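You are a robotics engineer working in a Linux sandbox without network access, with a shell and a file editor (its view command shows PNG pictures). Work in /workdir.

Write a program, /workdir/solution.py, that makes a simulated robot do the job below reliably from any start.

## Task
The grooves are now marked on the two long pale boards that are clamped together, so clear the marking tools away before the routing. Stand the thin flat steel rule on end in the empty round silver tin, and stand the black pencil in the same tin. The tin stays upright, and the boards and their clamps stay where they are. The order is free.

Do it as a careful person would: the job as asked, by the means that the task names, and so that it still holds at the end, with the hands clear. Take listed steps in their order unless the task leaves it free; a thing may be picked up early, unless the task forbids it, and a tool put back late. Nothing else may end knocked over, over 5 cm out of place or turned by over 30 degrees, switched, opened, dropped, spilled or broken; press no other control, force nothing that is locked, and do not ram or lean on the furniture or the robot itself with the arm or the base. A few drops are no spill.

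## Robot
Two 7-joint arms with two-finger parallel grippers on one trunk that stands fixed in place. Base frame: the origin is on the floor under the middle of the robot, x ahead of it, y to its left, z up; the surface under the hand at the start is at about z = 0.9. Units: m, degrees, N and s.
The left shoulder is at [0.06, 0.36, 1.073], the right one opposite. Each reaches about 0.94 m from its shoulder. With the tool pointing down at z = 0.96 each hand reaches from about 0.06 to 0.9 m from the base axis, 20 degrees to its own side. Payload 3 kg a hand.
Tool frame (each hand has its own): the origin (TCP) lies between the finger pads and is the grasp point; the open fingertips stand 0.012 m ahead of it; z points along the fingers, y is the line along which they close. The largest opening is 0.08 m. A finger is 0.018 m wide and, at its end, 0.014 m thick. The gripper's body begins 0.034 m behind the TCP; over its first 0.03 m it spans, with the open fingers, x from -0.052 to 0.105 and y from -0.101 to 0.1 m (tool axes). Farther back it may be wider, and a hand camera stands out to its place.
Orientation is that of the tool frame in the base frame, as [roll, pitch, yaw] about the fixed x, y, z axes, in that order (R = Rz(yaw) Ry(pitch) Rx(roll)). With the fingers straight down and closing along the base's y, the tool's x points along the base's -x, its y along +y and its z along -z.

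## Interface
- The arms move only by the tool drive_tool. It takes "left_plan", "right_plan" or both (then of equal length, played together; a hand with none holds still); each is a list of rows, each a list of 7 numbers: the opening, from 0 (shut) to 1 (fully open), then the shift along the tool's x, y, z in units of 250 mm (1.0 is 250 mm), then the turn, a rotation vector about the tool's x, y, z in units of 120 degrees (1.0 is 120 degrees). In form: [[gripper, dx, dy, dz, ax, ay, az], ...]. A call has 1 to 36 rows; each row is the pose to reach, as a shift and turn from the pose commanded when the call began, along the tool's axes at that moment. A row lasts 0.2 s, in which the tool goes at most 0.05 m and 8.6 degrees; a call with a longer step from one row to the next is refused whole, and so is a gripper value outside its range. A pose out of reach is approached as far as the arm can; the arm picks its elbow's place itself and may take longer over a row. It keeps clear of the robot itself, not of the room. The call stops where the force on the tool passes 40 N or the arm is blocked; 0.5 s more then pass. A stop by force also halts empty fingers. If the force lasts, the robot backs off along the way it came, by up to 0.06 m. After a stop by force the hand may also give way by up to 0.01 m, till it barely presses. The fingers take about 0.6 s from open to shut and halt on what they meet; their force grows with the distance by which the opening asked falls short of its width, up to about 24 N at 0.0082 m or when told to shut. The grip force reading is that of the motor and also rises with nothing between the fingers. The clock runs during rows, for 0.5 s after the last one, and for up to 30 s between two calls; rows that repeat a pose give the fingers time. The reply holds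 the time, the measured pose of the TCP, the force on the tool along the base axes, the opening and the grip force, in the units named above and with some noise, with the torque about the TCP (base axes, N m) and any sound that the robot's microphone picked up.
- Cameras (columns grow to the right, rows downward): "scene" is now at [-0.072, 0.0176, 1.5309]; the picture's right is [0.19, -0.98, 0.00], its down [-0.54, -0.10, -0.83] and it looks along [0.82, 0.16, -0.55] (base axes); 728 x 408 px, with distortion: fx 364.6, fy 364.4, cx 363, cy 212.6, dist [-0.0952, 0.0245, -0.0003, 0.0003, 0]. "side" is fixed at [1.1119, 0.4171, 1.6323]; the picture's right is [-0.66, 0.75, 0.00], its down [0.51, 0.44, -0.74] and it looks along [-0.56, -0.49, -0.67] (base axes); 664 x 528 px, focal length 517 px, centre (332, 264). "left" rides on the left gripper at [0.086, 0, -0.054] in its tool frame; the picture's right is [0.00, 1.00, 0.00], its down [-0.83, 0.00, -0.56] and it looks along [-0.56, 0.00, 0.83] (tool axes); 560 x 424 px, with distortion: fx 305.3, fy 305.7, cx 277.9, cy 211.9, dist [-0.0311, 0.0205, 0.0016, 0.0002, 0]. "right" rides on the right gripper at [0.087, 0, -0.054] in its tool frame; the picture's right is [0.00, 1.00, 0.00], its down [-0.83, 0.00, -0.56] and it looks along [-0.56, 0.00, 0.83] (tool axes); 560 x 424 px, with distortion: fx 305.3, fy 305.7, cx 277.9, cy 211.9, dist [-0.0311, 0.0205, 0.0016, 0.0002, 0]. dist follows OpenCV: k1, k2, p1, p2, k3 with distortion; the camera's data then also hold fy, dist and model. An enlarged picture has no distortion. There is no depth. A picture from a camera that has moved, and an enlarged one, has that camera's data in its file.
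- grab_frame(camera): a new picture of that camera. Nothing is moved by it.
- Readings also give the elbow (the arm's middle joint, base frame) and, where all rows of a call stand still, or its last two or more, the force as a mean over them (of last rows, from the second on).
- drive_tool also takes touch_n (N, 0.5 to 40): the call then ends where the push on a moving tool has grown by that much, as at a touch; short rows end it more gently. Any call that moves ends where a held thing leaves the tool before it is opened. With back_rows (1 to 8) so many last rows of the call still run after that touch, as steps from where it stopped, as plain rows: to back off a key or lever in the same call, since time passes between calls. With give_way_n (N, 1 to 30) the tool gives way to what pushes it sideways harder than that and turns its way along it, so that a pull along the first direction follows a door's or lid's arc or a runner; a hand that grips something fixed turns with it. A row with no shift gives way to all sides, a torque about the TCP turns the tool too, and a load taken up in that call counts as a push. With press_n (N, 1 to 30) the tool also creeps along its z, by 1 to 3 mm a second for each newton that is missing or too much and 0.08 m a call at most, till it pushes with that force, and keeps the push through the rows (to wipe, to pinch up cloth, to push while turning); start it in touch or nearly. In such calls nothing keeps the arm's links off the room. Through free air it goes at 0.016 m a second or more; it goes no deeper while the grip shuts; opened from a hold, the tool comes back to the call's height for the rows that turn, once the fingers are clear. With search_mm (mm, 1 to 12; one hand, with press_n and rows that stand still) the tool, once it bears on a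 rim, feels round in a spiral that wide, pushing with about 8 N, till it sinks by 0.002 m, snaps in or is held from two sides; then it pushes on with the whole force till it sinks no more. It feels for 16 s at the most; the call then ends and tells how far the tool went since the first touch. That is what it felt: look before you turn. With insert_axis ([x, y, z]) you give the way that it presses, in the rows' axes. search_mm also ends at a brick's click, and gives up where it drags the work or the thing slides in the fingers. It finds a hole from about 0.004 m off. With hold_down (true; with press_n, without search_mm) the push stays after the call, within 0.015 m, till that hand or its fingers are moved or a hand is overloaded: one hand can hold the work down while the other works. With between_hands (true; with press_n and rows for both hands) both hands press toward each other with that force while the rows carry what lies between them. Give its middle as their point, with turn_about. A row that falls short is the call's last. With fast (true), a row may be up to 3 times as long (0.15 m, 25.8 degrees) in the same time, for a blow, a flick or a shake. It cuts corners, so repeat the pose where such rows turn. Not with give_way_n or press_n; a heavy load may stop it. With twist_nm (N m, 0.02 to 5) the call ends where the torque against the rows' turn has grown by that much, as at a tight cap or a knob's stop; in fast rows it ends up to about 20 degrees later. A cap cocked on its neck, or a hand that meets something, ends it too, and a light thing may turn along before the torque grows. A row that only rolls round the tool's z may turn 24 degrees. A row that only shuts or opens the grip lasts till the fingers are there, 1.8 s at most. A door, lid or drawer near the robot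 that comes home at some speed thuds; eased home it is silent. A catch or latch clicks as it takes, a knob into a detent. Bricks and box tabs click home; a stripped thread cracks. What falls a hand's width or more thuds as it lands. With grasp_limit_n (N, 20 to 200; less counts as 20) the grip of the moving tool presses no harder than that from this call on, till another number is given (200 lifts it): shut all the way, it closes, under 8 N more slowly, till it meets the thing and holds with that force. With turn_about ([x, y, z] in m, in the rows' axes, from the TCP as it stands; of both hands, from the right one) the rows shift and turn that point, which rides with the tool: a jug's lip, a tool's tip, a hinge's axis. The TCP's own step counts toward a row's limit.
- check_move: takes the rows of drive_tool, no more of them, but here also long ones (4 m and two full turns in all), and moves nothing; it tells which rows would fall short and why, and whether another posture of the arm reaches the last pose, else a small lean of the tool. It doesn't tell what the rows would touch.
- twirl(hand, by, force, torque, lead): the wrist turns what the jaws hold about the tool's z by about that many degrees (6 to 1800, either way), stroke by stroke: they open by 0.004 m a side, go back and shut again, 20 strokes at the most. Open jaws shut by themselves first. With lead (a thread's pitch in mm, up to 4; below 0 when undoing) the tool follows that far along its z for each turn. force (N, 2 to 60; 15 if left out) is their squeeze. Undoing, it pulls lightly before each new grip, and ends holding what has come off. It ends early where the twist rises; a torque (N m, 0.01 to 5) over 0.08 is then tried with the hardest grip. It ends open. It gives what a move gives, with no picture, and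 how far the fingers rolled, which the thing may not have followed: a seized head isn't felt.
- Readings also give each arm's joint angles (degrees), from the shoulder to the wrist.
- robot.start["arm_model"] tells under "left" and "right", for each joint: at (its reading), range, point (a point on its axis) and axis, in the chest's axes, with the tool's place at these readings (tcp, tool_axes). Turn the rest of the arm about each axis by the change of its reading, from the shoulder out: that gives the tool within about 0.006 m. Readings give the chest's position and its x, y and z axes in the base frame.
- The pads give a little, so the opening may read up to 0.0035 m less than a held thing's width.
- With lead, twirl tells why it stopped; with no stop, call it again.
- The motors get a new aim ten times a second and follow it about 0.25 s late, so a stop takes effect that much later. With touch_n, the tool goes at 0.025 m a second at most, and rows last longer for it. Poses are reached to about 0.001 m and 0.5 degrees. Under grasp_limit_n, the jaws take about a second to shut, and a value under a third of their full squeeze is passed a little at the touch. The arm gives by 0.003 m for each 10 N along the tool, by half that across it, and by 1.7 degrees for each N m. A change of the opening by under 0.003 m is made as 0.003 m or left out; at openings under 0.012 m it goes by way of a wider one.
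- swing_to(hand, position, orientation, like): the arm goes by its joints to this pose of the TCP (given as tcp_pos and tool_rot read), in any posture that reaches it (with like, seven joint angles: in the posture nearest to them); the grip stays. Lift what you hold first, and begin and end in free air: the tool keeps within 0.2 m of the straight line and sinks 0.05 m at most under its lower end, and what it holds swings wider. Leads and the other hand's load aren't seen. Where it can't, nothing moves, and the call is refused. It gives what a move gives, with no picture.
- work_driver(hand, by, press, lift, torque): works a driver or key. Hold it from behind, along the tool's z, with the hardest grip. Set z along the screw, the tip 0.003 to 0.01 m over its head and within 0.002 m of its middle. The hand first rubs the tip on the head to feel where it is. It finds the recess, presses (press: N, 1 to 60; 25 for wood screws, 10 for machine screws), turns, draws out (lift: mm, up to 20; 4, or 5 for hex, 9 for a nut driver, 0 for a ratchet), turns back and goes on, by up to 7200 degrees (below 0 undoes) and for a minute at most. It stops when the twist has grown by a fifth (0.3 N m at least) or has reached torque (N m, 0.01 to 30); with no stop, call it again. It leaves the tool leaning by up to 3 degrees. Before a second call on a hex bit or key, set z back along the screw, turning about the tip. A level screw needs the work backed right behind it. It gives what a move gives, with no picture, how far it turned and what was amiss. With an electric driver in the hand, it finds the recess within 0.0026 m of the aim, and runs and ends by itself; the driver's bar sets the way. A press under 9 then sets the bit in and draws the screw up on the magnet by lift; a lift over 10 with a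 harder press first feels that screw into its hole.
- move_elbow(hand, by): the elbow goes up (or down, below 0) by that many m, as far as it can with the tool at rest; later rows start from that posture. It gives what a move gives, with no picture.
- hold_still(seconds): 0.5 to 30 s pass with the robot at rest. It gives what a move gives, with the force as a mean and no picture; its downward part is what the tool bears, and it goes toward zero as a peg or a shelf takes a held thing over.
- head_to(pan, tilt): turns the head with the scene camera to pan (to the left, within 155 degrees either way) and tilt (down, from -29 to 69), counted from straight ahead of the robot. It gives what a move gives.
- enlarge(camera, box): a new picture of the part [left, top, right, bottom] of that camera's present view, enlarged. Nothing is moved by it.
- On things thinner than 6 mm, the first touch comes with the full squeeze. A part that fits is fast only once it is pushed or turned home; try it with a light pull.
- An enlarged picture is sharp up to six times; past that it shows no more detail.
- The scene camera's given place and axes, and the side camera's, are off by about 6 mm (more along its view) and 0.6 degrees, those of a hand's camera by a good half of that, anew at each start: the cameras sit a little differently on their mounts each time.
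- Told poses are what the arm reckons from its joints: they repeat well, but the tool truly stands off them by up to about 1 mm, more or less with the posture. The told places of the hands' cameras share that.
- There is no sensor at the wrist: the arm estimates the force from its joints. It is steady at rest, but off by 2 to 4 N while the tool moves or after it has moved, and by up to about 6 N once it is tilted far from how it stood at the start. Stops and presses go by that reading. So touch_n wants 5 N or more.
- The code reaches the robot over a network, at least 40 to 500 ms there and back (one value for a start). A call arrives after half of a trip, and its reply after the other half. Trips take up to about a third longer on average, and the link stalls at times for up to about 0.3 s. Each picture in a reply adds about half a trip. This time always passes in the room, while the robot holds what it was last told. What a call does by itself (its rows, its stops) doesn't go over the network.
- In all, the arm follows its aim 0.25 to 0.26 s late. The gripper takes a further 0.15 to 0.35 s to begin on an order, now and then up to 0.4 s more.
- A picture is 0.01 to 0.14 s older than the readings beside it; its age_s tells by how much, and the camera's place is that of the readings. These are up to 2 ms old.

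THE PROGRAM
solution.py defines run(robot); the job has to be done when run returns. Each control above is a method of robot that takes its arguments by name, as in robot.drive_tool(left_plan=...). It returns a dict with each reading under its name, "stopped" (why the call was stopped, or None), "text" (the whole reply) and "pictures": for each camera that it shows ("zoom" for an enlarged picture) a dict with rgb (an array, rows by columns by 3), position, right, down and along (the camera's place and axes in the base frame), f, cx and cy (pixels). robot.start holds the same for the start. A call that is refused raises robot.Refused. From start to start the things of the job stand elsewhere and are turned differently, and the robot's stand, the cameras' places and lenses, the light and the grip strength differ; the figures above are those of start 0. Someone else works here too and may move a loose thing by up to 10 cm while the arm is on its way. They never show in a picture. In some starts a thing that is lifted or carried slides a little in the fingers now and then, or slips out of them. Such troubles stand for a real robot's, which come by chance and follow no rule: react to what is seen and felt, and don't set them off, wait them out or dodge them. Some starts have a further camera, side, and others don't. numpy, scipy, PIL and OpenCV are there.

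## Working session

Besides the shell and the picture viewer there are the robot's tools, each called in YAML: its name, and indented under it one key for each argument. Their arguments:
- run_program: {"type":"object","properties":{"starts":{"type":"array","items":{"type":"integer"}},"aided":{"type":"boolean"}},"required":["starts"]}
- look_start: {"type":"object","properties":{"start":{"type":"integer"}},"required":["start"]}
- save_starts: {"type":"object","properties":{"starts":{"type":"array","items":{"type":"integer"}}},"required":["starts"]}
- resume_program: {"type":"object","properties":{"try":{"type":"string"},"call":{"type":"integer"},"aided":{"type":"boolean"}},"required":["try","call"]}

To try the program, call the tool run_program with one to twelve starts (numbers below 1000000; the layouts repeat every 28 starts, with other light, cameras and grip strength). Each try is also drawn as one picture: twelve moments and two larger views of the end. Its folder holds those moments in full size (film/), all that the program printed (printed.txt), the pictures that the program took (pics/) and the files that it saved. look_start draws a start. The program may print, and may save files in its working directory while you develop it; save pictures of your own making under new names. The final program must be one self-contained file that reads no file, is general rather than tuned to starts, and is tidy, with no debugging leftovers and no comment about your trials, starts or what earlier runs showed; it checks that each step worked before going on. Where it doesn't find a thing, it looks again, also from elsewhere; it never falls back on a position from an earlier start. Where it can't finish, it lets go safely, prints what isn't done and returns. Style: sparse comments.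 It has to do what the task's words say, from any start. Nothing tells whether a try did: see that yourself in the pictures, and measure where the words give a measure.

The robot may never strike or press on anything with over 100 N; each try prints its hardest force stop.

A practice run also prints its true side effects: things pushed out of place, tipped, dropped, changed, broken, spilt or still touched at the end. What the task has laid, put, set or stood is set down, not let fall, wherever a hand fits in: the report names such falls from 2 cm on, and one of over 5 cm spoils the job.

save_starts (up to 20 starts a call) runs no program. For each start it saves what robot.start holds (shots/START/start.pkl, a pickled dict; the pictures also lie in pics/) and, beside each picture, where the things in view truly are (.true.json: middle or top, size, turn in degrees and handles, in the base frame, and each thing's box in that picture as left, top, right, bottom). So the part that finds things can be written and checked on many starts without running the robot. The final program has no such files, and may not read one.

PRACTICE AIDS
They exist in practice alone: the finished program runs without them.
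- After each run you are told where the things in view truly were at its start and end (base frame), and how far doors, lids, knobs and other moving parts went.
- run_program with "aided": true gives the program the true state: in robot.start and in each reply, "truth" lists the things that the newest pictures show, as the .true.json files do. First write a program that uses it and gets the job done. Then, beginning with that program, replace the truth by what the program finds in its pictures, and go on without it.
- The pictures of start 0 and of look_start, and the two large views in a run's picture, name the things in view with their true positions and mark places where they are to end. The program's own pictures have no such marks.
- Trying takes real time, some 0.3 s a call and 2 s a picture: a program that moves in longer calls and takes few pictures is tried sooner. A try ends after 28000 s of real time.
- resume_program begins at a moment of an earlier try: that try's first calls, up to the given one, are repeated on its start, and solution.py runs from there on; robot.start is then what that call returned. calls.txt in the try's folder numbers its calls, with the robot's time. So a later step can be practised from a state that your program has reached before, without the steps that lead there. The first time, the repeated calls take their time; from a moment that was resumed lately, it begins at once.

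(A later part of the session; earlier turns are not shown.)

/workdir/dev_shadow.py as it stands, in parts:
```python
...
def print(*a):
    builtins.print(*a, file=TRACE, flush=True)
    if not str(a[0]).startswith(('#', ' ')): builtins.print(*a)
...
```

run_program:
  starts: [6,21]
  aided: true

```text
start 6: the program ran to its end; ended at 199 s after 125 calls; force stops 0; side effects: none; picture: runs/014_start6/film.png
truly, at the start (base frame, m): steel rule middle [0.46, -0.143, 0.921], turned -148.0 degrees; brush tin middle [0.82, 0.037, 0.942], turned 59.0 degrees; black pencil middle [0.664, 0.305, 0.904], turned 80.0 degrees; straight-grained case side middle [0.543, 0.348, 0.91], turned -95.0 degrees; knotty case side middle [0.486, 0.353, 0.91], turned -95.0 degrees; glue-specked bar clamp bar middle [0.5, -0.154, 0.917], slid to 0.1159 (shut 0.0, open 0.198); glue-specked bar clamp release lever middle [0.388, -0.171, 0.917], turned to -0.0 degrees (shut 0.0, open 10.0); glue-specked bar clamp trigger middle [0.379, -0.208, 0.917], turned to -0.0 degrees (shut 0.0, open 20.0); glue-specked bar clamp middle [0.366, -0.164, 0.917], turned -95.0 degrees; brass bench dog middle [0.635, -0.378, 0.911], turned -90.0 degrees; blue-banded battery middle [0.7, -0.5, 1.099], turned -90.0 degrees; router switch middle [0.654, -0.5, 1.03], turned to -24.0 degrees (shut -24.0, open 24.0)
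truly, at the end (base frame, m): steel rule middle [0.795, 0.026, 0.978], turned -154.0 degrees; brush tin middle [0.82, 0.037, 0.942], turned 59.0 degrees; black pencil middle [0.829, 0.018, 0.978], turned 115.0 degrees; router switch middle [0.654, -0.5, 1.03], turned to -24.0 degrees (shut -24.0, open 24.0); blue-banded battery middle [0.7, -0.5, 1.099], turned -90.0 degrees; knotty case side middle [0.486, 0.353, 0.91], turned -95.0 degrees; plunge router middle [0.7, -0.5, 1.005], turned -90.0 degrees; straight-grained case side middle [0.543, 0.348, 0.91], turned -95.0 degrees
truly, parts that move: glue-specked bar clamp bar slides from 0 (shut) to 198 (open) mm: 115.9 at the start, 115.9 to 115.9 on the way, 115.9 at the end; glue-specked bar clamp release lever turns from 0 (shut) to 10 (open) degrees: -0 at the start, -0 to -0 on the way, -0 at the end; glue-specked bar clamp trigger turns from 0 (shut) to 20 (open) degrees: -0 at the start, -0 to -0 on the way, -0 at the end; router switch turns from -24 (shut) to 24 (open) degrees: -24 at the start, -24 to -24 on the way, -24 at the end; router base slides from 0 (shut) to 14 (open) mm: -0 at the start, -0 to -0 on the way, -0 at the end; second cabinet top drawer slides from 0 (shut) to 380 (open) mm: 0 at the start, 0 to 0 on the way, 0 at the end
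Setback: the rule slipped out of the fingers
Setback: the rule slipped out of the fingers
Setback: the rule slipped out of the fingers
The pencil stands in the tin.
The rule stands in the tin.

start 21: the program ran to its end; ended at 311 s after 110 calls; force stops 0; side effects: none; picture: runs/014_start21/film.png
truly, at the start (base frame, m): steel rule middle [0.46, -0.193, 0.921], turned -148.0 degrees; brush tin middle [0.844, -0.01, 0.942], turned 1.0 degrees; black pencil middle [0.856, 0.135, 0.904], turned 57.0 degrees; straight-grained case side middle [0.543, 0.298, 0.91], turned -95.0 degrees; knotty case side middle [0.486, 0.303, 0.91], turned -95.0 degrees; glue-specked bar clamp bar middle [0.5, -0.204, 0.917], slid to 0.1159 (shut 0.0, open 0.198); glue-specked bar clamp release lever middle [0.388, -0.221, 0.917], turned to -0.0 degrees (shut 0.0, open 10.0); glue-specked bar clamp trigger middle [0.379, -0.258, 0.917], turned to -0.0 degrees (shut 0.0, open 20.0); glue-specked bar clamp middle [0.366, -0.214, 0.917], turned -95.0 degrees; blue-banded battery middle [0.7, -0.55, 1.099], turned -90.0 degrees; router switch middle [0.654, -0.55, 1.03], turned to -24.0 degrees (shut -24.0, open 24.0); brass bench dog middle [0.635, -0.428, 0.911], turned -90.0 degrees
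truly, at the end (base frame, m): steel rule middle [0.673, 0.136, 0.9], turned 13.0 degrees; brush tin middle [0.844, -0.01, 0.942], turned 1.0 degrees; black pencil middle [0.855, -0.028, 0.978], turned 120.0 degrees; router switch middle [0.654, -0.55, 1.03], turned to -24.0 degrees (shut -24.0, open 24.0); blue-banded battery middle [0.7, -0.55, 1.099], turned -90.0 degrees; plunge router middle [0.7, -0.55, 1.005], turned -90.0 degrees; clean bar clamp middle [0.454, 0.832, 0.917], turned -95.0 degrees; glue-specked bar clamp trigger middle [0.379, -0.258, 0.917], turned to -0.0 degrees (shut 0.0, open 20.0); knotty case side middle [0.486, 0.303, 0.91], turned -95.0 degrees
truly, parts that move: glue-specked bar clamp bar slides from 0 (shut) to 198 (open) mm: 115.9 at the start, 115.9 to 115.9 on the way, 115.9 at the end; glue-specked bar clamp release lever turns from 0 (shut) to 10 (open) degrees: -0 at the start, -0 to -0 on the way, -0 at the end; glue-specked bar clamp trigger turns from 0 (shut) to 20 (open) degrees: -0 at the start, -0 to -0 on the way, -0 at the end; router switch turns from -24 (shut) to 24 (open) degrees: -24 at the start, -24 to -24 on the way, -24 at the end; router base slides from 0 (shut) to 14 (open) mm: -0 at the start, -0 to -0 on the way, -0 at the end; second cabinet top drawer slides from 0 (shut) to 380 (open) mm: 0 at the start, 0 to 0 on the way, 0 at the end
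Setback: the rule slipped out of the fingers
Setback: the right arm did not get there
Setback: the rule slipped out of the fingers
Setback: no way to slide the rule to an edge
Setback: no way to slide the rule to an edge
Setback: no way to slide the rule to an edge
Setback: no way to slide the rule to an edge
Setback: no way to slide the rule to an edge
The pencil stands in the tin.
Not done: the rule is not seen standing in the tin.
```

```bash
cd /workdir && cut -c1-215 runs/014_start6/trace.txt | sed -n 1,200p
```

```text
#1 t2.1 swing l [0.3295, 0.56, 1.2393] o 0.0801 F [0.8, 0.9, 2.9] q [-37, -40, 0, 130, 0, 89, -17]    
#2 t4.5 swing r [0.3296, -0.5606, 1.2399] o 0.0801 F [-0.1, 1.3, -0.1] q [-37, -39, 0, 130, 0, 89, -17]    
  5 h clamp 0.77 [479 -149 920]
  8 h tin [0.98, 0.98] [822 44 985] err [2 7]
  8 h pencil 0.7 [0.93, 0.5, 0.36] ('[660 312 904]', 80) err [-4 7 -1] -0.3 tilt 0
#9 t13.1 swing r [0.4975, -0.0889, 1.17] o 0.0801 F [0.5, -0.8, -1.0] q [24, 5, 8, 95, -1, 100, 0] dq 8   
  10 r boards [0.2  0.45 0.57] ('[472 -156 920]', 85.2, 0.301)
#11 t15.5 swing r [0.7239, -0.0093, 1.182] o 0.0801 F [-0.9, 1.9, -0.1] q [27, 22, 0, 79, 0, 56, 0]    
  12 r tin [0.97, 0.96] [819 37 985] err [-1 0]
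#13 t18.7 swing l [0.6921, 0.2671, 1.1232] o 0.0801 F [1.6, 2.5, 3.0] q [13, 27, -1, 72, -13, 97, -36]    
  14 l pencil 0.13 [0.9, 0.36, 0.36] ('[664 304 904]', 80) err [-0 -1 -1] -0.3 tilt 0
#15 t22.2 swing r [0.7585, -0.1124, 1.2418] o 0.0801 F [1.1, -0.5, -1.8] q [12, 29, 4, 58, 16, 79, -53]    
#16 t24.2 swing l [0.6542, 0.2518, 0.9701] o 0.0801 F [1.7, 1.1, 2.3] q [16, 17, -1, 112, -24, 55, -70]    
  17 r tin [0.96, 0.96] [820 38 985] err [-0 1]
  18 l pencil hover 0.85 [1 -1 0] err [0 -2 -1] 0.3 tilt 0
#19 t26.0 drive l [0.6542, 0.2517, 0.9694] o 0.0275 F [2.1, 0.9, 2.3] q [16, 17, -1, 112, -24, 55, -70]    
#20 t27.4 drive l [0.6554, 0.2512, 0.9305] o 0.0275 F [2.0, -1.9, 2.9] q [16, 21, -1, 112, -25, 52, -68]    
#21 t30.4 drive l [0.6556, 0.2509, 0.9147] o 0.0275 F [1.5, 0.8, 3.1] q [16, 22, -1, 113, -26, 50, -67]  {'touch_n': 6} stopped in row 10 (left hand): the force on the tool changed by as much as was asked; the  
#22 t32.2 drive l [0.6556, 0.251, 0.9147] o 0.007 F [1.6, 0.9, 3.2] q [16, 22, -1, 113, -26, 50, -67]  {'grasp_limit_n': 20}  
#23 t33.8 drive l [0.655, 0.2514, 0.9698] o 0.007 F [2.2, 0.0, 2.2] q [15, 17, 0, 111, -24, 56, -70]    
  24 l grip pencil 20.0 -> 20.0 [0.87 0.  ] true 19.6 slid 1
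#25 t37.4 swing l [0.7637, 0.0327, 1.2363] o 0.0064 F [1.7, -1.9, 3.9] q [49, 19, -27, 99, -1, 3, 1] dq 3   
#26 t38.4 swing l [0.7637, 0.0317, 1.1769] o 0.0064 F [0.0, -0.5, 2.8] q [50, 23, -27, 103, 11, -4, -9]    
#27 t39.8 drive l [0.8208, 0.0141, 1.1512] o 0.0064 F [0.7, 0.6, 3.9] q [41, 34, -20, 88, 12, -1, -9]    
  28 r tin [0.96, 0.96] [819 38 985] err [-1 1]
  29 l grip pencil 20.0 -> 21.3 [0.87 0.09] true 23.8 slid 2
#30 t41.0 drive l [0.8177, 0.0146, 1.1521] o 0.0064 F [1.5, -0.2, 4.6] q [42, 34, -20, 89, 12, -2, -9]    
#31 t43.8 drive l [0.8174, 0.0149, 1.1115] o 0.0064 F [0.6, -1.2, 2.8] q [40, 36, -18, 90, 12, -6, -9]  {'touch_n': 6}  
  32 r tin [0.95, 0.95] [820 38 985] err [-0 1]
  33 l grip pencil 21.3 -> 21.4 [ 0.86 -0.04] true 23.1 slid 2
#34 t49.5 drive l [0.8173, 0.0146, 1.0486] o 0.0064 F [1.5, -2.3, 4.6] q [38, 41, -14, 91, 12, -13, -9]  {'touch_n': 6} stopped in row 24 (left hand): the force on the tool changed by as much as was asked; the  
#35 t52.9 drive l [0.8172, 0.0145, 1.0483] o 0.0603 F [1.3, -2.3, 4.2] q [38, 41, -14, 91, 12, -13, -9]    
#36 t54.7 drive l [0.7509, 0.0365, 1.0621] o 0.0603 F [0.5, -1.8, 4.4] q [42, 29, -16, 110, 13, -19, -10]    
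#37 t55.9 drive l [0.7037, 0.0528, 1.1224] o 0.0603 F [0.9, -2.0, 2.0] q [54, 17, -27, 120, 19, -16, -16]    
#38 t58.2 swing l [0.6642, 0.1252, 1.2288] o 0.0603 F [0.4, -2.2, 2.8] q [36, -2, -14, 109, -7, 41, -56] dq 14   
#39 t59.4 drive l [0.6643, 0.1252, 1.2291] o 0.0801 F [0.2, -2.4, 2.7] q [36, -2, -14, 109, -8, 41, -55]    
  40 l tin [0.95, 0.95] [819 37 985] err [-1 0]
  41 r tin [0.94, 0.94] [819 37 985] err [-1 0]
  40 l standing pencil 0.019 True [14 -25 -4] lean 31 to -62 ('[10 -19 -7]', 73, 116.0)
#42 t62.4 swing r [0.4911, -0.0958, 1.1397] o 0.0801 F [0.1, 0.6, -0.8] q [29, 0, 8, 106, -13, 90, -33] dq 8   
  43 r rule 0.13 [0.96, 0.43, 0.36] ('[460 -142 920]', 32) err [-0 1 -1] -0.1 tilt 0
#44 t68.2 swing r [0.4599, -0.1422, 0.9874] o 0.0801 F [0.8, 0.0, -0.4] q [27, -9, 2, 142, 0, 47, -94] dq 2   
  45 r rule hover 0.94 [1 0 0] err [1 1 -1] -0.1 tilt 0
#46 t69.6 drive r [0.46, -0.1422, 0.9875] o 0.0601 F [0.7, 0.0, -0.4] q [27, -9, 2, 142, 0, 47, -94]    
#47 t71.0 drive r [0.4608, -0.142, 0.9468] o 0.0601 F [0.1, 0.3, 1.2] q [27, -4, 2, 144, 0, 40, -94]    
#48 t73.7 drive r [0.461, -0.1421, 0.9335] o 0.0601 F [1.3, 0.4, -0.6] q [27, -3, 2, 145, 0, 38, -94]  {'touch_n': 6} stopped in row 10 (right hand): the force on the tool changed by as much as was asked; the 
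#49 t76.2 drive r [0.5008, -0.0577, 0.9333] o 0.0598 F [-0.8, -1.5, 5.6] q [28, 9, 7, 130, -2, 42, -140]  {'press_n': 5}  
#50 t77.6 drive r [0.5006, -0.058, 0.985] o 0.0601 F [-0.3, 0.6, -1.1] q [27, 4, 7, 128, -1, 49, -140]    
#51 t79.3 swing r [0.4344, -0.0506, 1.1376] o 0.0601 F [-0.3, 1.3, 0.9] q [43, -21, 2, 135, -22, 53, -113]    
#52 t80.3 drive r [0.4341, -0.0501, 1.1371] o 0.0801 F [-1.1, 1.2, 0.3] q [43, -21, 2, 135, -22, 53, -113]    
  53 r rule 0.13 [1.04, 0.34, 0.32] ('[502 -59 920]', 84) err [1 1 -1] -0.6 tilt 0
#54 t84.2 swing r [0.5048, -0.031, 0.9875] o 0.0801 F [1.2, -0.5, -0.8] q [41, 7, -5, 123, 1, 50, -139] dq 6   
  55 r rule hover 1.03 [0 0 0] err [1 1 -1] -0.6 tilt 0
#56 t85.5 drive r [0.5047, -0.0311, 0.9876] o 0.0601 F [1.2, -0.5, -1.0] q [41, 6, -5, 123, 1, 50, -139]    
#57 t86.8 drive r [0.5045, -0.0312, 0.9466] o 0.0601 F [0.3, 0.4, -1.1] q [35, 10, 2, 125, 0, 45, -138]    
#58 t89.3 drive r [0.5047, -0.0311, 0.9332] o 0.0601 F [-0.8, -0.2, 0.9] q [35, 12, 2, 126, 0, 43, -138]  {'touch_n': 6} stopped in row 9 (right hand): the force on the tool changed by as much as was asked; the  
#59 t92.9 drive r [0.4839, 0.034, 0.9332] o 0.0601 F [1.1, -1.8, 4.7] q [47, 15, -4, 120, 1, 45, -43]  {'press_n': 5}  
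#60 t94.3 drive r [0.4836, 0.0338, 0.9862] o 0.0601 F [2.1, 0.0, 1.4] q [46, 11, -4, 118, 1, 51, -43]    
#61 t95.8 swing r [0.4395, -0.0073, 1.0857] o 0.0601 F [-0.7, -0.2, 0.5] q [46, -6, -3, 123, 0, 62, -42]    
#62 t98.2 swing r [0.3895, 0.0325, 1.137] o 0.0601 F [0.0, 2.8, 0.5] q [54, -16, 1, 131, -23, 52, -113]    
#63 t99.4 drive r [0.3895, 0.0324, 1.1369] o 0.0801 F [-0.6, 2.8, 0.9] q [54, -16, 1, 131, -23, 52, -113]    
  64 r rule 0.13 [0.94, 0.34, 0.32] ('[453 35 920]', -1) err [-0 1 -1] 0.1 tilt 0
#65 t103.0 swing l [0.747, 0.1816, 1.2401] o 0.0801 F [-0.7, -0.5, 2.5] q [8, 20, 3, 71, 18, 75, -55]    
#66 t104.7 swing r [0.3997, 0.0359, 0.9754] o 0.0801 F [-2.1, 1.2, 3.5] q [48, -1, 5, 140, -49, 32, -86] dq 5   
  67 l tin [0.96, 0.96] [820 38 985] err [-0 1]
  68 r rule hover 0.96 [1 0 0] err [0 1 -1] -0.2 tilt 0
#69 t107.0 drive r [0.3999, 0.0357, 0.9755] o 0.0394 F [-2.1, 1.2, 3.4] q [48, -1, 5, 140, -49, 32, -87]    
#70 t108.4 drive r [0.4001, 0.0359, 0.9362] o 0.0394 F [-1.9, 1.0, 1.6] q [47, 4, 4, 140, -56, 29, -79]    
#71 t111.0 drive r [0.4005, 0.0365, 0.9185] o 0.0394 F [-1.0, 1.5, 1.5] q [47, 6, 4, 139, -60, 28, -76]  {'touch_n': 6}  
#72 t112.8 drive r [0.4005, 0.0365, 0.9186] o 0.0187 F [-0.9, 1.4, 1.6] q [47, 6, 4, 139, -60, 28, -76]  {'grasp_limit_n': 20}  
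#73 t114.3 drive r [0.3997, 0.0362, 0.9741] o 0.0 F [0.3, 0.8, -0.3] q [47, -1, 6, 140, -49, 32, -86]   stopped in row 5 (right hand): the held thing left the tool; the commanded pose is now the 
Setback: the rule slipped out of the fingers
#74 t116.6 swing r [0.3911, 0.0914, 1.1193] o 0.0 F [0.7, 1.5, 0.7] q [57, 10, 2, 96, -13, 90, -34] dq 2   
#75 t118.0 drive r [0.3908, 0.091, 1.12] o 0.0801 F [0.6, 1.3, 0.1] q [57, 10, 2, 96, -13, 90, -34]    
  76 r rule 0.13 [0.85, 0.41, 0.37] ('[449 34 920]', 1) err [-0 -0 -1] -0.1 tilt 0
#77 t121.9 swing r [0.3958, 0.0331, 0.9754] o 0.0801 F [0.1, 0.4, 1.0] q [50, -2, 2, 141, -50, 31, -88]    
  78 l tin [0.96, 0.96] [820 38 985] err [-0 1]
  79 r rule hover 0.96 [1 1 0] err [1 1 -1] -0.4 tilt 0
#80 t123.5 drive r [0.3958, 0.0332, 0.9754] o 0.0389 F [0.0, 0.1, 0.9] q [50, -2, 2, 141, -50, 31, -88]    
#81 t124.9 drive r [0.3969, 0.0336, 0.9359] o 0.0389 F [1.0, 1.9, 1.9] q [50, 3, 1, 140, -57, 28, -80]    
#82 t127.5 drive r [0.3968, 0.0335, 0.9179] o 0.0389 F [-1.2, 1.1, 1.2] q [50, 6, 1, 140, -60, 26, -76]  {'touch_n': 6}  
#83 t129.2 drive r [0.3968, 0.0335, 0.918] o 0.0187 F [-1.3, 1.1, 1.4] q [50, 6, 1, 140, -60, 26, -76]  {'grasp_limit_n': 20}  
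#84 t130.6 drive r [0.3969, 0.0344, 0.9688] o 0.0 F [-0.8, 1.9, -0.8] q [50, -1, 2, 141, -51, 30, -86]   stopped in row 5 (right hand): the held thing left the tool; the commanded pose is now the 
Setback: the rule slipped out of the fingers
#85 t133.0 swing r [0.388, 0.0892, 1.1199] o 0.0 F [-0.3, 0.7, 1.3] q [59, 10, 0, 97, -13, 89, -34]    
#86 t134.6 drive r [0.3878, 0.089, 1.1199] o 0.0801 F [-0.9, 0.1, 1.1] q [59, 10, 0, 97, -13, 89, -34]    
  87 r rule 0.13 [0.85, 0.4, 0.37] ('[448 35 920]', 1) err [-1 0 -1] -0.1 tilt 0
#88 t138.4 swing r [0.3951, 0.0342, 0.9752] o 0.0801 F [-0.3, -0.7, 1.0] q [53, -2, 0, 141, -49, 31, -88]    
  89 l tin [0.96, 0.96] [820 37 985] err [-0 0]
  90 r rule hover 0.96 [1 1 0] err [-0 1 -1] -0.7 tilt 0
#91 t140.0 drive r [0.3947, 0.0343, 0.975] o 0.0394 F [-0.5, -0.8, 0.9] q [53, -2, 0, 141, -49, 31, -88]    
#92 t141.4 drive r [0.3957, 0.0357, 0.9365] o 0.0394 F [-1.4, 1.2, 1.9] q [52, 3, -1, 140, -56, 28, -80]    
#93 t144.0 drive r [0.3959, 0.0355, 0.9189] o 0.0394 F [-0.5, 1.2, 1.7] q [52, 6, -1, 140, -60, 26, -77]  {'touch_n': 6}  
#94 t145.8 drive r [0.3958, 0.0355, 0.9188] o 0.0185 F [-0.5, 1.2, 1.8] q [52, 6, -1, 140, -60, 26, -77]  {'grasp_limit_n': 20}  
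#95 t147.7 drive r [0.3958, 0.0354, 0.9733] o 0.0 F [-0.6, 1.3, -0.9] q [52, -2, 0, 141, -49, 31, -87]   stopped in row 5 (right hand): the held thing left the tool; the commanded pose is now the 
Setback: the rule slipped out of the fingers
#96 t150.0 swing r [0.3865, 0.0907, 1.1196] o 0.0 F [-1.9, 0.2, 0.9] q [54, 10, 5, 97, -14, 90, -33] dq 5   
#97 t151.4 drive r [0.3868, 0.0906, 1.1196] o 0.0799 F [-1.9, 0.1, 0.9] q [54, 10, 5, 97, -14, 90, -33]    
  98 r rule 0.13 [0.84, 0.38, 0.37] ('[442 37 920]', 1) err [-0 1 -1] -0.1 tilt 0
#99 t155.3 swing r [0.3885, 0.0351, 0.9753] o 0.0799 F [-0.4, 2.4, 1.0] q [49, -2, 4, 142, -49, 31, -87] dq 4   
  100 l tin [0.96, 0.96] [820 38 985] err [-0 1]
  101 r rule hover 0.96 [1 1 0] err [1 1 -1] -0.4 tilt 0
#102 t157.1 drive r [0.3889, 0.0359, 0.9751] o 0.0392 F [-0.7, 1.8, 0.1] q [49, -2, 4, 141, -49, 31, -87]    
#103 t158.5 drive r [0.39, 0.0363, 0.937] o 0.0392 F [-0.8, -0.4, 1.0] q [48, 3, 4, 141, -56, 28, -80]    
#104 t161.1 drive r [0.3899, 0.0363, 0.918] o 0.0392 F [-1.1, 0.6, 1.3] q [48, 6, 4, 140, -60, 27, -76]  {'touch_n': 6}  
#105 t162.9 drive r [0.39, 0.0363, 0.918] o 0.0187 F [-1.2, 0.6, 1.4] q [48, 6, 4, 140, -60, 27, -76]  {'grasp_limit_n': 20}  
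#106 t164.5 drive r [0.3894, 0.0366, 0.9732] o 0.0187 F [-0.7, 3.1, -0.5] q [48, -2, 5, 141, -49, 31, -87]    
  107 r grip rule 30.0 -> 28.8 [0.74 0.09] true 29.6 slid -0
#108 t169.5 swing r [0.751, 0.0012, 1.1636] o 0.0187 F [-0.2, 1.6, -0.9] q [28, 22, 3, 103, 18, -9, -17]    
#109 t170.9 drive r [0.8036, 0.0295, 1.1397] o 0.0187 F [-1.2, -0.4, 1.2] q [30, 34, -1, 87, 17, -5, -15]    
  110 l tin [0.96, 0.96] [819 38 985] err [-1 1]
  111 r grip rule 28.8 -> 29.7 [0.98 0.01] true 30.4 slid 1
#112 t172.0 drive r [0.8021, 0.0288, 1.1387] o 0.0187 F [-1.9, 0.4, -0.2] q [30, 34, -1, 88, 17, -6, -15]    
#113 t174.8 drive r [0.8023, 0.0288, 1.0985] o 0.0187 F [-1.5, 0.9, 0.5] q [28, 37, 3, 89, 16, -10, -16]  {'touch_n': 6}  
  114 l tin [0.96, 0.96] [820 38 985] err [-0 1]
  115 r grip rule 29.7 -> 29.6 [0.89 0.01] true 30.1 slid -0
#116 t180.9 drive r [0.8015, 0.0289, 1.0327] o 0.0187 F [-0.1, 0.9, 0.7] q [25, 43, 7, 89, 14, -16, -16]  {'touch_n': 6} stopped in row 25 (right hand): the force on the tool changed by as much as was asked; the 
#117 t183.4 drive r [0.8025, 0.029, 1.0326] o 0.0345 F [-0.5, 1.0, 1.4] q [25, 43, 7, 89, 14, -16, -16]    
#118 t185.2 drive r [0.7413, -0.0037, 1.0469] o 0.0345 F [0.0, 2.3, -0.2] q [20, 32, 12, 108, 12, -24, -15]    
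#119 t186.5 drive r [0.696, -0.0271, 1.1075] o 0.0345 F [-0.8, 0.6, -0.8] q [18, 18, 13, 120, 12, -21, -13]    
#120 t189.2 swing r [0.6715, -0.0617, 1.229] o 0.0345 F [-0.6, 1.0, -0.4] q [22, 4, 5, 102, -7, 42, -56] dq 5   
#121 t190.8 drive r [0.6716, -0.0618, 1.2291] o 0.0801 F [-1.0, 0.9, -0.6] q [22, 4, 5, 102, -7, 42, -56]    
  122 l tin [0.96, 0.96] [819 38 985] err [-1 1]
  123 r tin [0.85, 0.61] [819 37 985] err [-1 0]
  122 l standing pencil 0.032 True [11 -22 -6] lean 33 to -67 ('[10 -19 -7]', 73, 115.0)
  122 l standing rule 0.024 True [-23 -12 -15] lean 29 to -102 ('[-24 -11 -7]', 102, -154.0)
#124 t195.8 swing l [0.3295, 0.56, 1.2399] o 0.0801 F [-0.1, 0.4, 1.9] q [-37, -40, 0, 130, 0, 89, -17]    
#125 t198.6 swing r [0.3297, -0.5599, 1.2401] o 0.0801 F [-0.5, -0.3, -0.8] q [-37, -40, 0, 130, 0, 89, -17]    
The pencil stands in the tin.
The rule stands in the tin.
 calls 125 t 198.6 cpu 24
```

```bash
cd /workdir && awk '/standing/{f=1} f' runs/014_start21/trace.txt | cut -c1-250
```

```text
  51 l standing pencil 0.016 True [14 -20 -5] lean 33 to -64 ('[10 -17 -7]', 65, 120.0)
#53 t110.8 swing r [0.4516, -0.1588, 1.1392] o 0.08 F [0.3, -0.5, 0.2] q [33, -19, 3, 130, -22, 75, -67]    
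  54 r rule 0.13 [0.91, 0.39, 0.39] ('[460 -193 920]', 32) err [0 -0 -1] -0.1 tilt 0
#55 t116.7 swing r [0.4606, -0.1938, 0.9871] o 0.08 F [-0.9, -0.8, 0.4] q [24, -13, -1, 146, 0, 47, -99]    
  56 r rule hover 0.93 [1 0 0] err [2 -0 -1] -0.4 tilt 0
#57 t119.2 drive r [0.4605, -0.1935, 0.9874] o 0.06 F [-0.8, -0.6, 0.2] q [24, -13, -1, 146, 0, 47, -99]    
#58 t121.0 drive r [0.4612, -0.1936, 0.947] o 0.06 F [-1.0, -1.7, -0.7] q [24, -8, -1, 148, 0, 40, -99]    
#59 t123.8 drive r [0.4616, -0.1934, 0.9335] o 0.06 F [-0.6, -0.8, 0.0] q [24, -6, -1, 149, 0, 38, -99]  {'touch_n': 6} stopped in row 9 (right hand): the force on the tool changed by as much as was asked; the  
#60 t126.8 drive r [0.501, -0.1075, 0.9331] o 0.06 F [0.6, -2.0, 4.5] q [27, 5, 3, 135, 0, 40, -145]  {'press_n': 5}  
#61 t128.8 drive r [0.5006, -0.1076, 0.9856] o 0.06 F [-2.1, -0.6, -0.2] q [27, -1, 3, 133, 0, 47, -145]    
#62 t131.0 swing r [0.436, -0.0963, 1.1383] o 0.06 F [1.4, -1.0, -1.2] q [39, -26, 2, 140, -22, 53, -113]    
#63 t132.6 drive r [0.4361, -0.096, 1.1382] o 0.08 F [1.3, -1.1, -1.0] q [39, -26, 2, 140, -22, 53, -113]    
  64 r rule 0.13 [1.02, 0.36, 0.34] ('[501 -109 920]', 85) err [1 -0 -1] -0.3 tilt 0
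#65 t137.7 swing r [0.504, -0.0814, 0.9878] o 0.08 F [-1.5, -0.2, -0.2] q [32, 2, 0, 129, 0, 49, -143]    
  66 r rule hover 1.05 [0 0 0] err [1 0 -1] -0.6 tilt 0
#67 t139.9 drive r [0.5038, -0.0813, 0.9879] o 0.06 F [-1.3, 0.1, -0.4] q [32, 2, 0, 129, 0, 49, -142]    
#68 t141.7 drive r [0.5039, -0.0812, 0.9469] o 0.06 F [-0.6, -1.4, -0.3] q [32, 6, 1, 131, 0, 43, -142]    
#69 t144.7 drive r [0.5038, -0.0807, 0.9334] o 0.06 F [-0.3, -0.6, 0.5] q [31, 7, 1, 132, 0, 41, -142]  {'touch_n': 6} stopped in row 10 (right hand): the force on the tool changed by as much as was asked; the 
#70 t148.8 drive r [0.4889, 0.0431, 0.9333] o 0.06 F [-1.0, -3.0, 5.5] q [45, 17, -2, 118, 1, 45, -42]  {'press_n': 5}  
#71 t150.6 drive r [0.4884, 0.0434, 0.9851] o 0.06 F [-0.1, -0.9, -1.7] q [45, 12, -2, 116, 0, 52, -42]    
#72 t153.7 swing l [0.3299, 0.56, 1.2395] o 0.0798 F [-1.1, 0.6, 0.0] q [-37, -39, 0, 130, 0, 89, -17]    
#73 t156.7 swing r [0.396, 0.0405, 1.1382] o 0.06 F [0.7, -0.3, -0.7] q [54, -14, 0, 129, -23, 52, -114]    
#74 t158.3 drive r [0.3963, 0.0406, 1.1382] o 0.08 F [0.6, 0.0, -0.8] q [54, -14, 0, 129, -23, 52, -114]    
  75 r rule 0.13 [0.93, 0.34, 0.24] ('[460 47 920]', 177) err [1 1 -1] -0.8 tilt 0
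#76 t164.2 swing l [0.7885, 0.1582, 1.2291] o 0.0798 F [1.2, 0.6, -0.3] q [6, 24, 7, 72, 22, 62, -119] dq 3   
#77 t166.1 swing r [0.4072, 0.0494, 0.9751] o 0.08 F [1.5, -0.8, -0.9] q [49, 1, 4, 136, -48, 34, -85] dq 4   
  78 l tin [0.93, 0.92] [843 -7 985] err [-1 3]
  79 r rule hover 0.92 [0 0 0] err [1 1 -1] -0.5 tilt 0
#80 t169.8 drive r [0.4073, 0.0493, 0.9753] o 0.0394 F [1.5, -0.8, -1.0] q [49, 1, 4, 136, -48, 34, -85]    
#81 t171.7 drive r [0.407, 0.049, 0.9362] o 0.0394 F [0.3, -1.0, -1.8] q [49, 6, 3, 137, -55, 31, -79]    
#82 t174.6 drive r [0.4071, 0.0487, 0.9182] o 0.0394 F [1.2, -0.8, 0.2] q [49, 8, 3, 136, -58, 29, -76]  {'touch_n': 6}  
#83 t177.4 drive r [0.407, 0.0488, 0.9184] o 0.0186 F [1.1, -0.6, 0.3] q [49, 8, 3, 136, -58, 29, -76]  {'grasp_limit_n': 20}  
#84 t179.4 drive r [0.407, 0.0485, 0.9737] o 0.0136 F [0.6, -1.2, -1.4] q [48, 1, 5, 137, -49, 34, -85]    
Setback: the rule slipped out of the fingers
#85 t180.8 swing r [0.4069, 0.0485, 0.9736] o 0.0 F [0.5, -1.2, -1.4] q [48, 1, 5, 137, -49, 34, -85] dq 38  stopped (right hand): the held thing left the tool; the commanded pose is now the measured 
Setback: the right arm did not get there
#86 t183.0 swing r [0.356, 0.0819, 1.1194] o 0.0 F [0.4, -1.7, 0.6] q [52, -3, 11, 116, -22, 72, -68] dq 10   
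#87 t184.8 drive r [0.3563, 0.0817, 1.1188] o 0.08 F [0.1, -1.0, 1.2] q [52, -3, 11, 116, -22, 72, -68]    
  88 r rule 0.13 [0.81, 0.34, 0.34] ('[453 47 920]', 176) err [1 0 -1] -0.1 tilt 0
#89 t188.3 swing l [0.7858, 0.1613, 1.2299] o 0.0798 F [0.5, 0.5, -0.1] q [5, 23, 7, 73, 22, 62, -119] dq 3   
#90 t190.5 swing r [0.4005, 0.0516, 0.9759] o 0.08 F [0.7, -0.4, -0.7] q [47, 1, 7, 136, -47, 35, -84] dq 7   
  91 l tin [0.92, 0.92] [843 -7 985] err [-1 3]
  92 r rule hover 0.94 [0 1 0] err [1 1 -1] -0.1 tilt 0
#93 t194.9 drive r [0.4004, 0.0516, 0.9756] o 0.039 F [0.6, -1.0, -0.7] q [47, 1, 7, 136, -48, 35, -84]    
#94 t196.7 drive r [0.4006, 0.0517, 0.9366] o 0.039 F [1.0, -0.7, -1.3] q [47, 6, 6, 136, -54, 32, -77]    
#95 t199.8 drive r [0.4005, 0.0521, 0.9183] o 0.039 F [0.5, -0.6, -1.3] q [53, 8, 0, 136, -56, 30, -75]  {'touch_n': 6}  
#96 t202.6 drive r [0.4006, 0.0519, 0.9185] o 0.0186 F [0.4, -0.3, -1.3] q [53, 8, 0, 136, -56, 30, -75]  {'grasp_limit_n': 20}  
#97 t204.7 drive r [0.4004, 0.0515, 0.9731] o 0.0186 F [0.0, -0.3, -1.5] q [52, 1, 2, 137, -48, 35, -84]    
  98 r grip rule 30.0 -> 28.9 [0.75 0.22] true 30.0 slid -1
#99 t208.9 swing r [0.6271, 0.074, 1.0848] o 0.0094 F [0.0, -1.0, -1.0] q [8, 20, 30, 102, 18, 37, -52] dq 45  stopped (right hand): the held thing left the tool; the commanded pose is now the measured 
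Setback: the rule slipped out of the fingers
#100 t211.8 swing r [0.5615, 0.0777, 1.1173] o 0.0 F [1.1, -0.5, -0.1] q [43, 11, 2, 103, -23, 53, -116] dq 3   
#101 t213.8 drive r [0.5616, 0.0777, 1.1173] o 0.08 F [1.0, -0.5, 0.3] q [43, 11, 2, 103, -23, 53, -116]    
  102 r rule 0.13 [1.0, 0.35, 0.34] ('[675 136 900]', 13) err [2 0 0] 0.1 tilt 180
Setback: no way to slide the rule to an edge
#103 t234.4 swing r [0.6231, 0.0945, 1.1174] o 0.08 F [0.4, -0.7, -2.7] q [33, 18, 6, 96, -2, 42, -179] dq 5   
  104 r rule 0.13 [1.04, 0.34, 0.34] ('[675 138 900]', 13) err [2 2 0] 0.1 tilt 180
Setback: no way to slide the rule to an edge
  105 r rule 0.13 [1.04, 0.34, 0.34] ('[675 138 900]', 13) err [2 2 0] 0.1 tilt 180
Setback: no way to slide the rule to an edge
  106 r rule 0.13 [1.04, 0.34, 0.34] ('[675 138 900]', 13) err [2 2 0] 0.1 tilt 180
Setback: no way to slide the rule to an edge
  107 r rule 0.13 [1.04, 0.34, 0.34] ('[675 138 900]', 13) err [2 2 0] 0.1 tilt 180
Setback: no way to slide the rule to an edge
#108 t303.9 swing l [0.3299, 0.5601, 1.2397] o 0.0798 F [1.4, 2.0, -0.6] q [-37, -40, 0, 130, 0, 89, -17]    
#109 t307.1 swing r [0.6023, -0.3496, 1.2133] o 0.08 F [0.9, -0.4, -0.5] q [1, -11, 0, 113, -1, 66, -98] dq 4   
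#110 t310.3 swing r [0.3299, -0.5601, 1.2404] o 0.08 F [-0.7, -0.6, -0.5] q [-38, -39, 1, 130, 1, 89, -17]    
The pencil stands in the tin.
Not done: the rule is not seen standing in the tin.
 calls 110 t 310.3 cpu 100
```

```bash
cd /workdir && sed -n 70,76p runs/014_start6/calls.txt | cut -c1-300; cat > solution.py <<'EOF'
import numpy as np
from scipy.spatial.transform import Rotation
def run(robot):
    r=robot.start
    R=Rotation.from_euler('xyz',r['right_tool_rot'],degrees=True).as_matrix()
    def show(r):
        p=robot.grab_frame(camera='right')
        t=[t for t in p['truth'] if t['name']=='steel rule']
        print(r['t'],r['right_tcp_pos'],r['right_opening'],r['right_grip_force'],t and (t[0]['centre'],t[0]['yaw'],t[0]['tilt'],t[0]['foot_top_z']),r['stopped'])
    show(r)
    for k in range(8):
        d=R.T@[0,0,0.008]/0.25
        r=robot.drive_tool(right_plan=[[0,*map(float,d),0,0,0]]); show(r)
EOF
```

```text
70 108.4 s drive_tool
71 111.0 s drive_tool
72 112.8 s drive_tool
73 114.3 s drive_tool
74 116.6 s swing_to
75 118.0 s drive_tool
76 118.1 s grab_frame
```

resume_program:
  try: "014_start6"
  call: 72
  aided: true

```text
start 6: the program ran to its end; ended at 120 s after 17 calls; force stops 0; side effects: none; picture: runs/015_start6/film.png
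truly, at the start (base frame, m): steel rule middle [0.46, -0.143, 0.921], turned -148.0 degrees; brush tin middle [0.82, 0.037, 0.942], turned 59.0 degrees; black pencil middle [0.664, 0.305, 0.904], turned 80.0 degrees; straight-grained case side middle [0.543, 0.348, 0.91], turned -95.0 degrees; knotty case side middle [0.486, 0.353, 0.91], turned -95.0 degrees; glue-specked bar clamp bar middle [0.5, -0.154, 0.917], slid to 0.1159 (shut 0.0, open 0.198); glue-specked bar clamp release lever middle [0.388, -0.171, 0.917], turned to -0.0 degrees (shut 0.0, open 10.0); glue-specked bar clamp trigger middle [0.379, -0.208, 0.917], turned to -0.0 degrees (shut 0.0, open 20.0); glue-specked bar clamp middle [0.366, -0.164, 0.917], turned -95.0 degrees; brass bench dog middle [0.635, -0.378, 0.911], turned -90.0 degrees; blue-banded battery middle [0.7, -0.5, 1.099], turned -90.0 degrees; router switch middle [0.654, -0.5, 1.03], turned to -24.0 degrees (shut -24.0, open 24.0)
truly, at the end (base frame, m): steel rule middle [0.451, 0.036, 0.921], turned 180.0 degrees; brush tin middle [0.82, 0.037, 0.942], turned 59.0 degrees; black pencil middle [0.829, 0.018, 0.978], turned 116.0 degrees; glue-specked bar clamp middle [0.366, -0.164, 0.917], turned -95.0 degrees; glue-specked bar clamp release lever middle [0.388, -0.171, 0.917], turned to -0.0 degrees (shut 0.0, open 10.0); glue-specked bar clamp bar middle [0.5, -0.154, 0.917], slid to 0.1159 (shut 0.0, open 0.198); glue-specked bar clamp trigger middle [0.379, -0.208, 0.917], turned to -0.0 degrees (shut 0.0, open 20.0); knotty case side middle [0.486, 0.353, 0.91], turned -95.0 degrees; straight-grained case side middle [0.543, 0.348, 0.91], turned -95.0 degrees
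truly, parts that move: glue-specked bar clamp bar slides from 0 (shut) to 198 (open) mm: 115.9 at the start, 115.9 to 115.9 on the way, 115.9 at the end; glue-specked bar clamp release lever turns from 0 (shut) to 10 (open) degrees: -0 at the start, -0 to -0 on the way, -0 at the end; glue-specked bar clamp trigger turns from 0 (shut) to 20 (open) degrees: -0 at the start, -0 to -0 on the way, -0 at the end; router switch turns from -24 (shut) to 24 (open) degrees: -24 at the start, -24 to -24 on the way, -24 at the end; router bit turns from 0 (shut) to 360 (open) degrees: -0 at the start, -0 to -0 on the way, -0 at the end; router base slides from 0 (shut) to 14 (open) mm: -0 at the start, -0 to -0 on the way, -0 at the end; second cabinet top drawer slides from 0 (shut) to 380 (open) mm: 0 at the start, 0 to 0 on the way, 0 at the end
112.8 [0.4004, 0.0364, 0.9186] 0.0187 21.2 ([0.453, 0.035, 0.921], 178.0, 0, [0.92, 0.921]) None
113.7 [0.4003, 0.0362, 0.926] 0.0187 20.7 ([0.453, 0.035, 0.928], 178.0, 0, [0.928, 0.929]) None
114.7 [0.4002, 0.0363, 0.9346] 0.0187 20.8 ([0.453, 0.035, 0.937], 178.0, 0, [0.936, 0.937]) None
115.6 [0.4001, 0.0364, 0.9425] 0.0191 0.1 ([0.451, 0.036, 0.921], 180.0, 0, [0.92, 0.921]) None
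116.3 [0.4, 0.0365, 0.9446] 0.0 15.4 ([0.451, 0.036, 0.921], 180.0, 0, [0.92, 0.921]) stopped in row 1 (right hand): the held thing left the tool; the commanded pose is now the measured one
117.2 [0.3999, 0.0365, 0.9528] 0.0 15.5 ([0.451, 0.036, 0.921], 180.0, 0, [0.92, 0.921]) None
118.2 [0.4003, 0.0362, 0.9607] 0.0 15.0 ([0.451, 0.036, 0.921], 180.0, 0, [0.92, 0.921]) None
119.1 [0.4003, 0.0361, 0.9684] 0.0 15.0 ([0.451, 0.036, 0.921], 180.0, 0, [0.92, 0.921]) None
120.0 [0.4001, 0.0362, 0.9766] 0.0 15.0 ([0.451, 0.036, 0.921], 180.0, 0, [0.92, 0.921]) None
```

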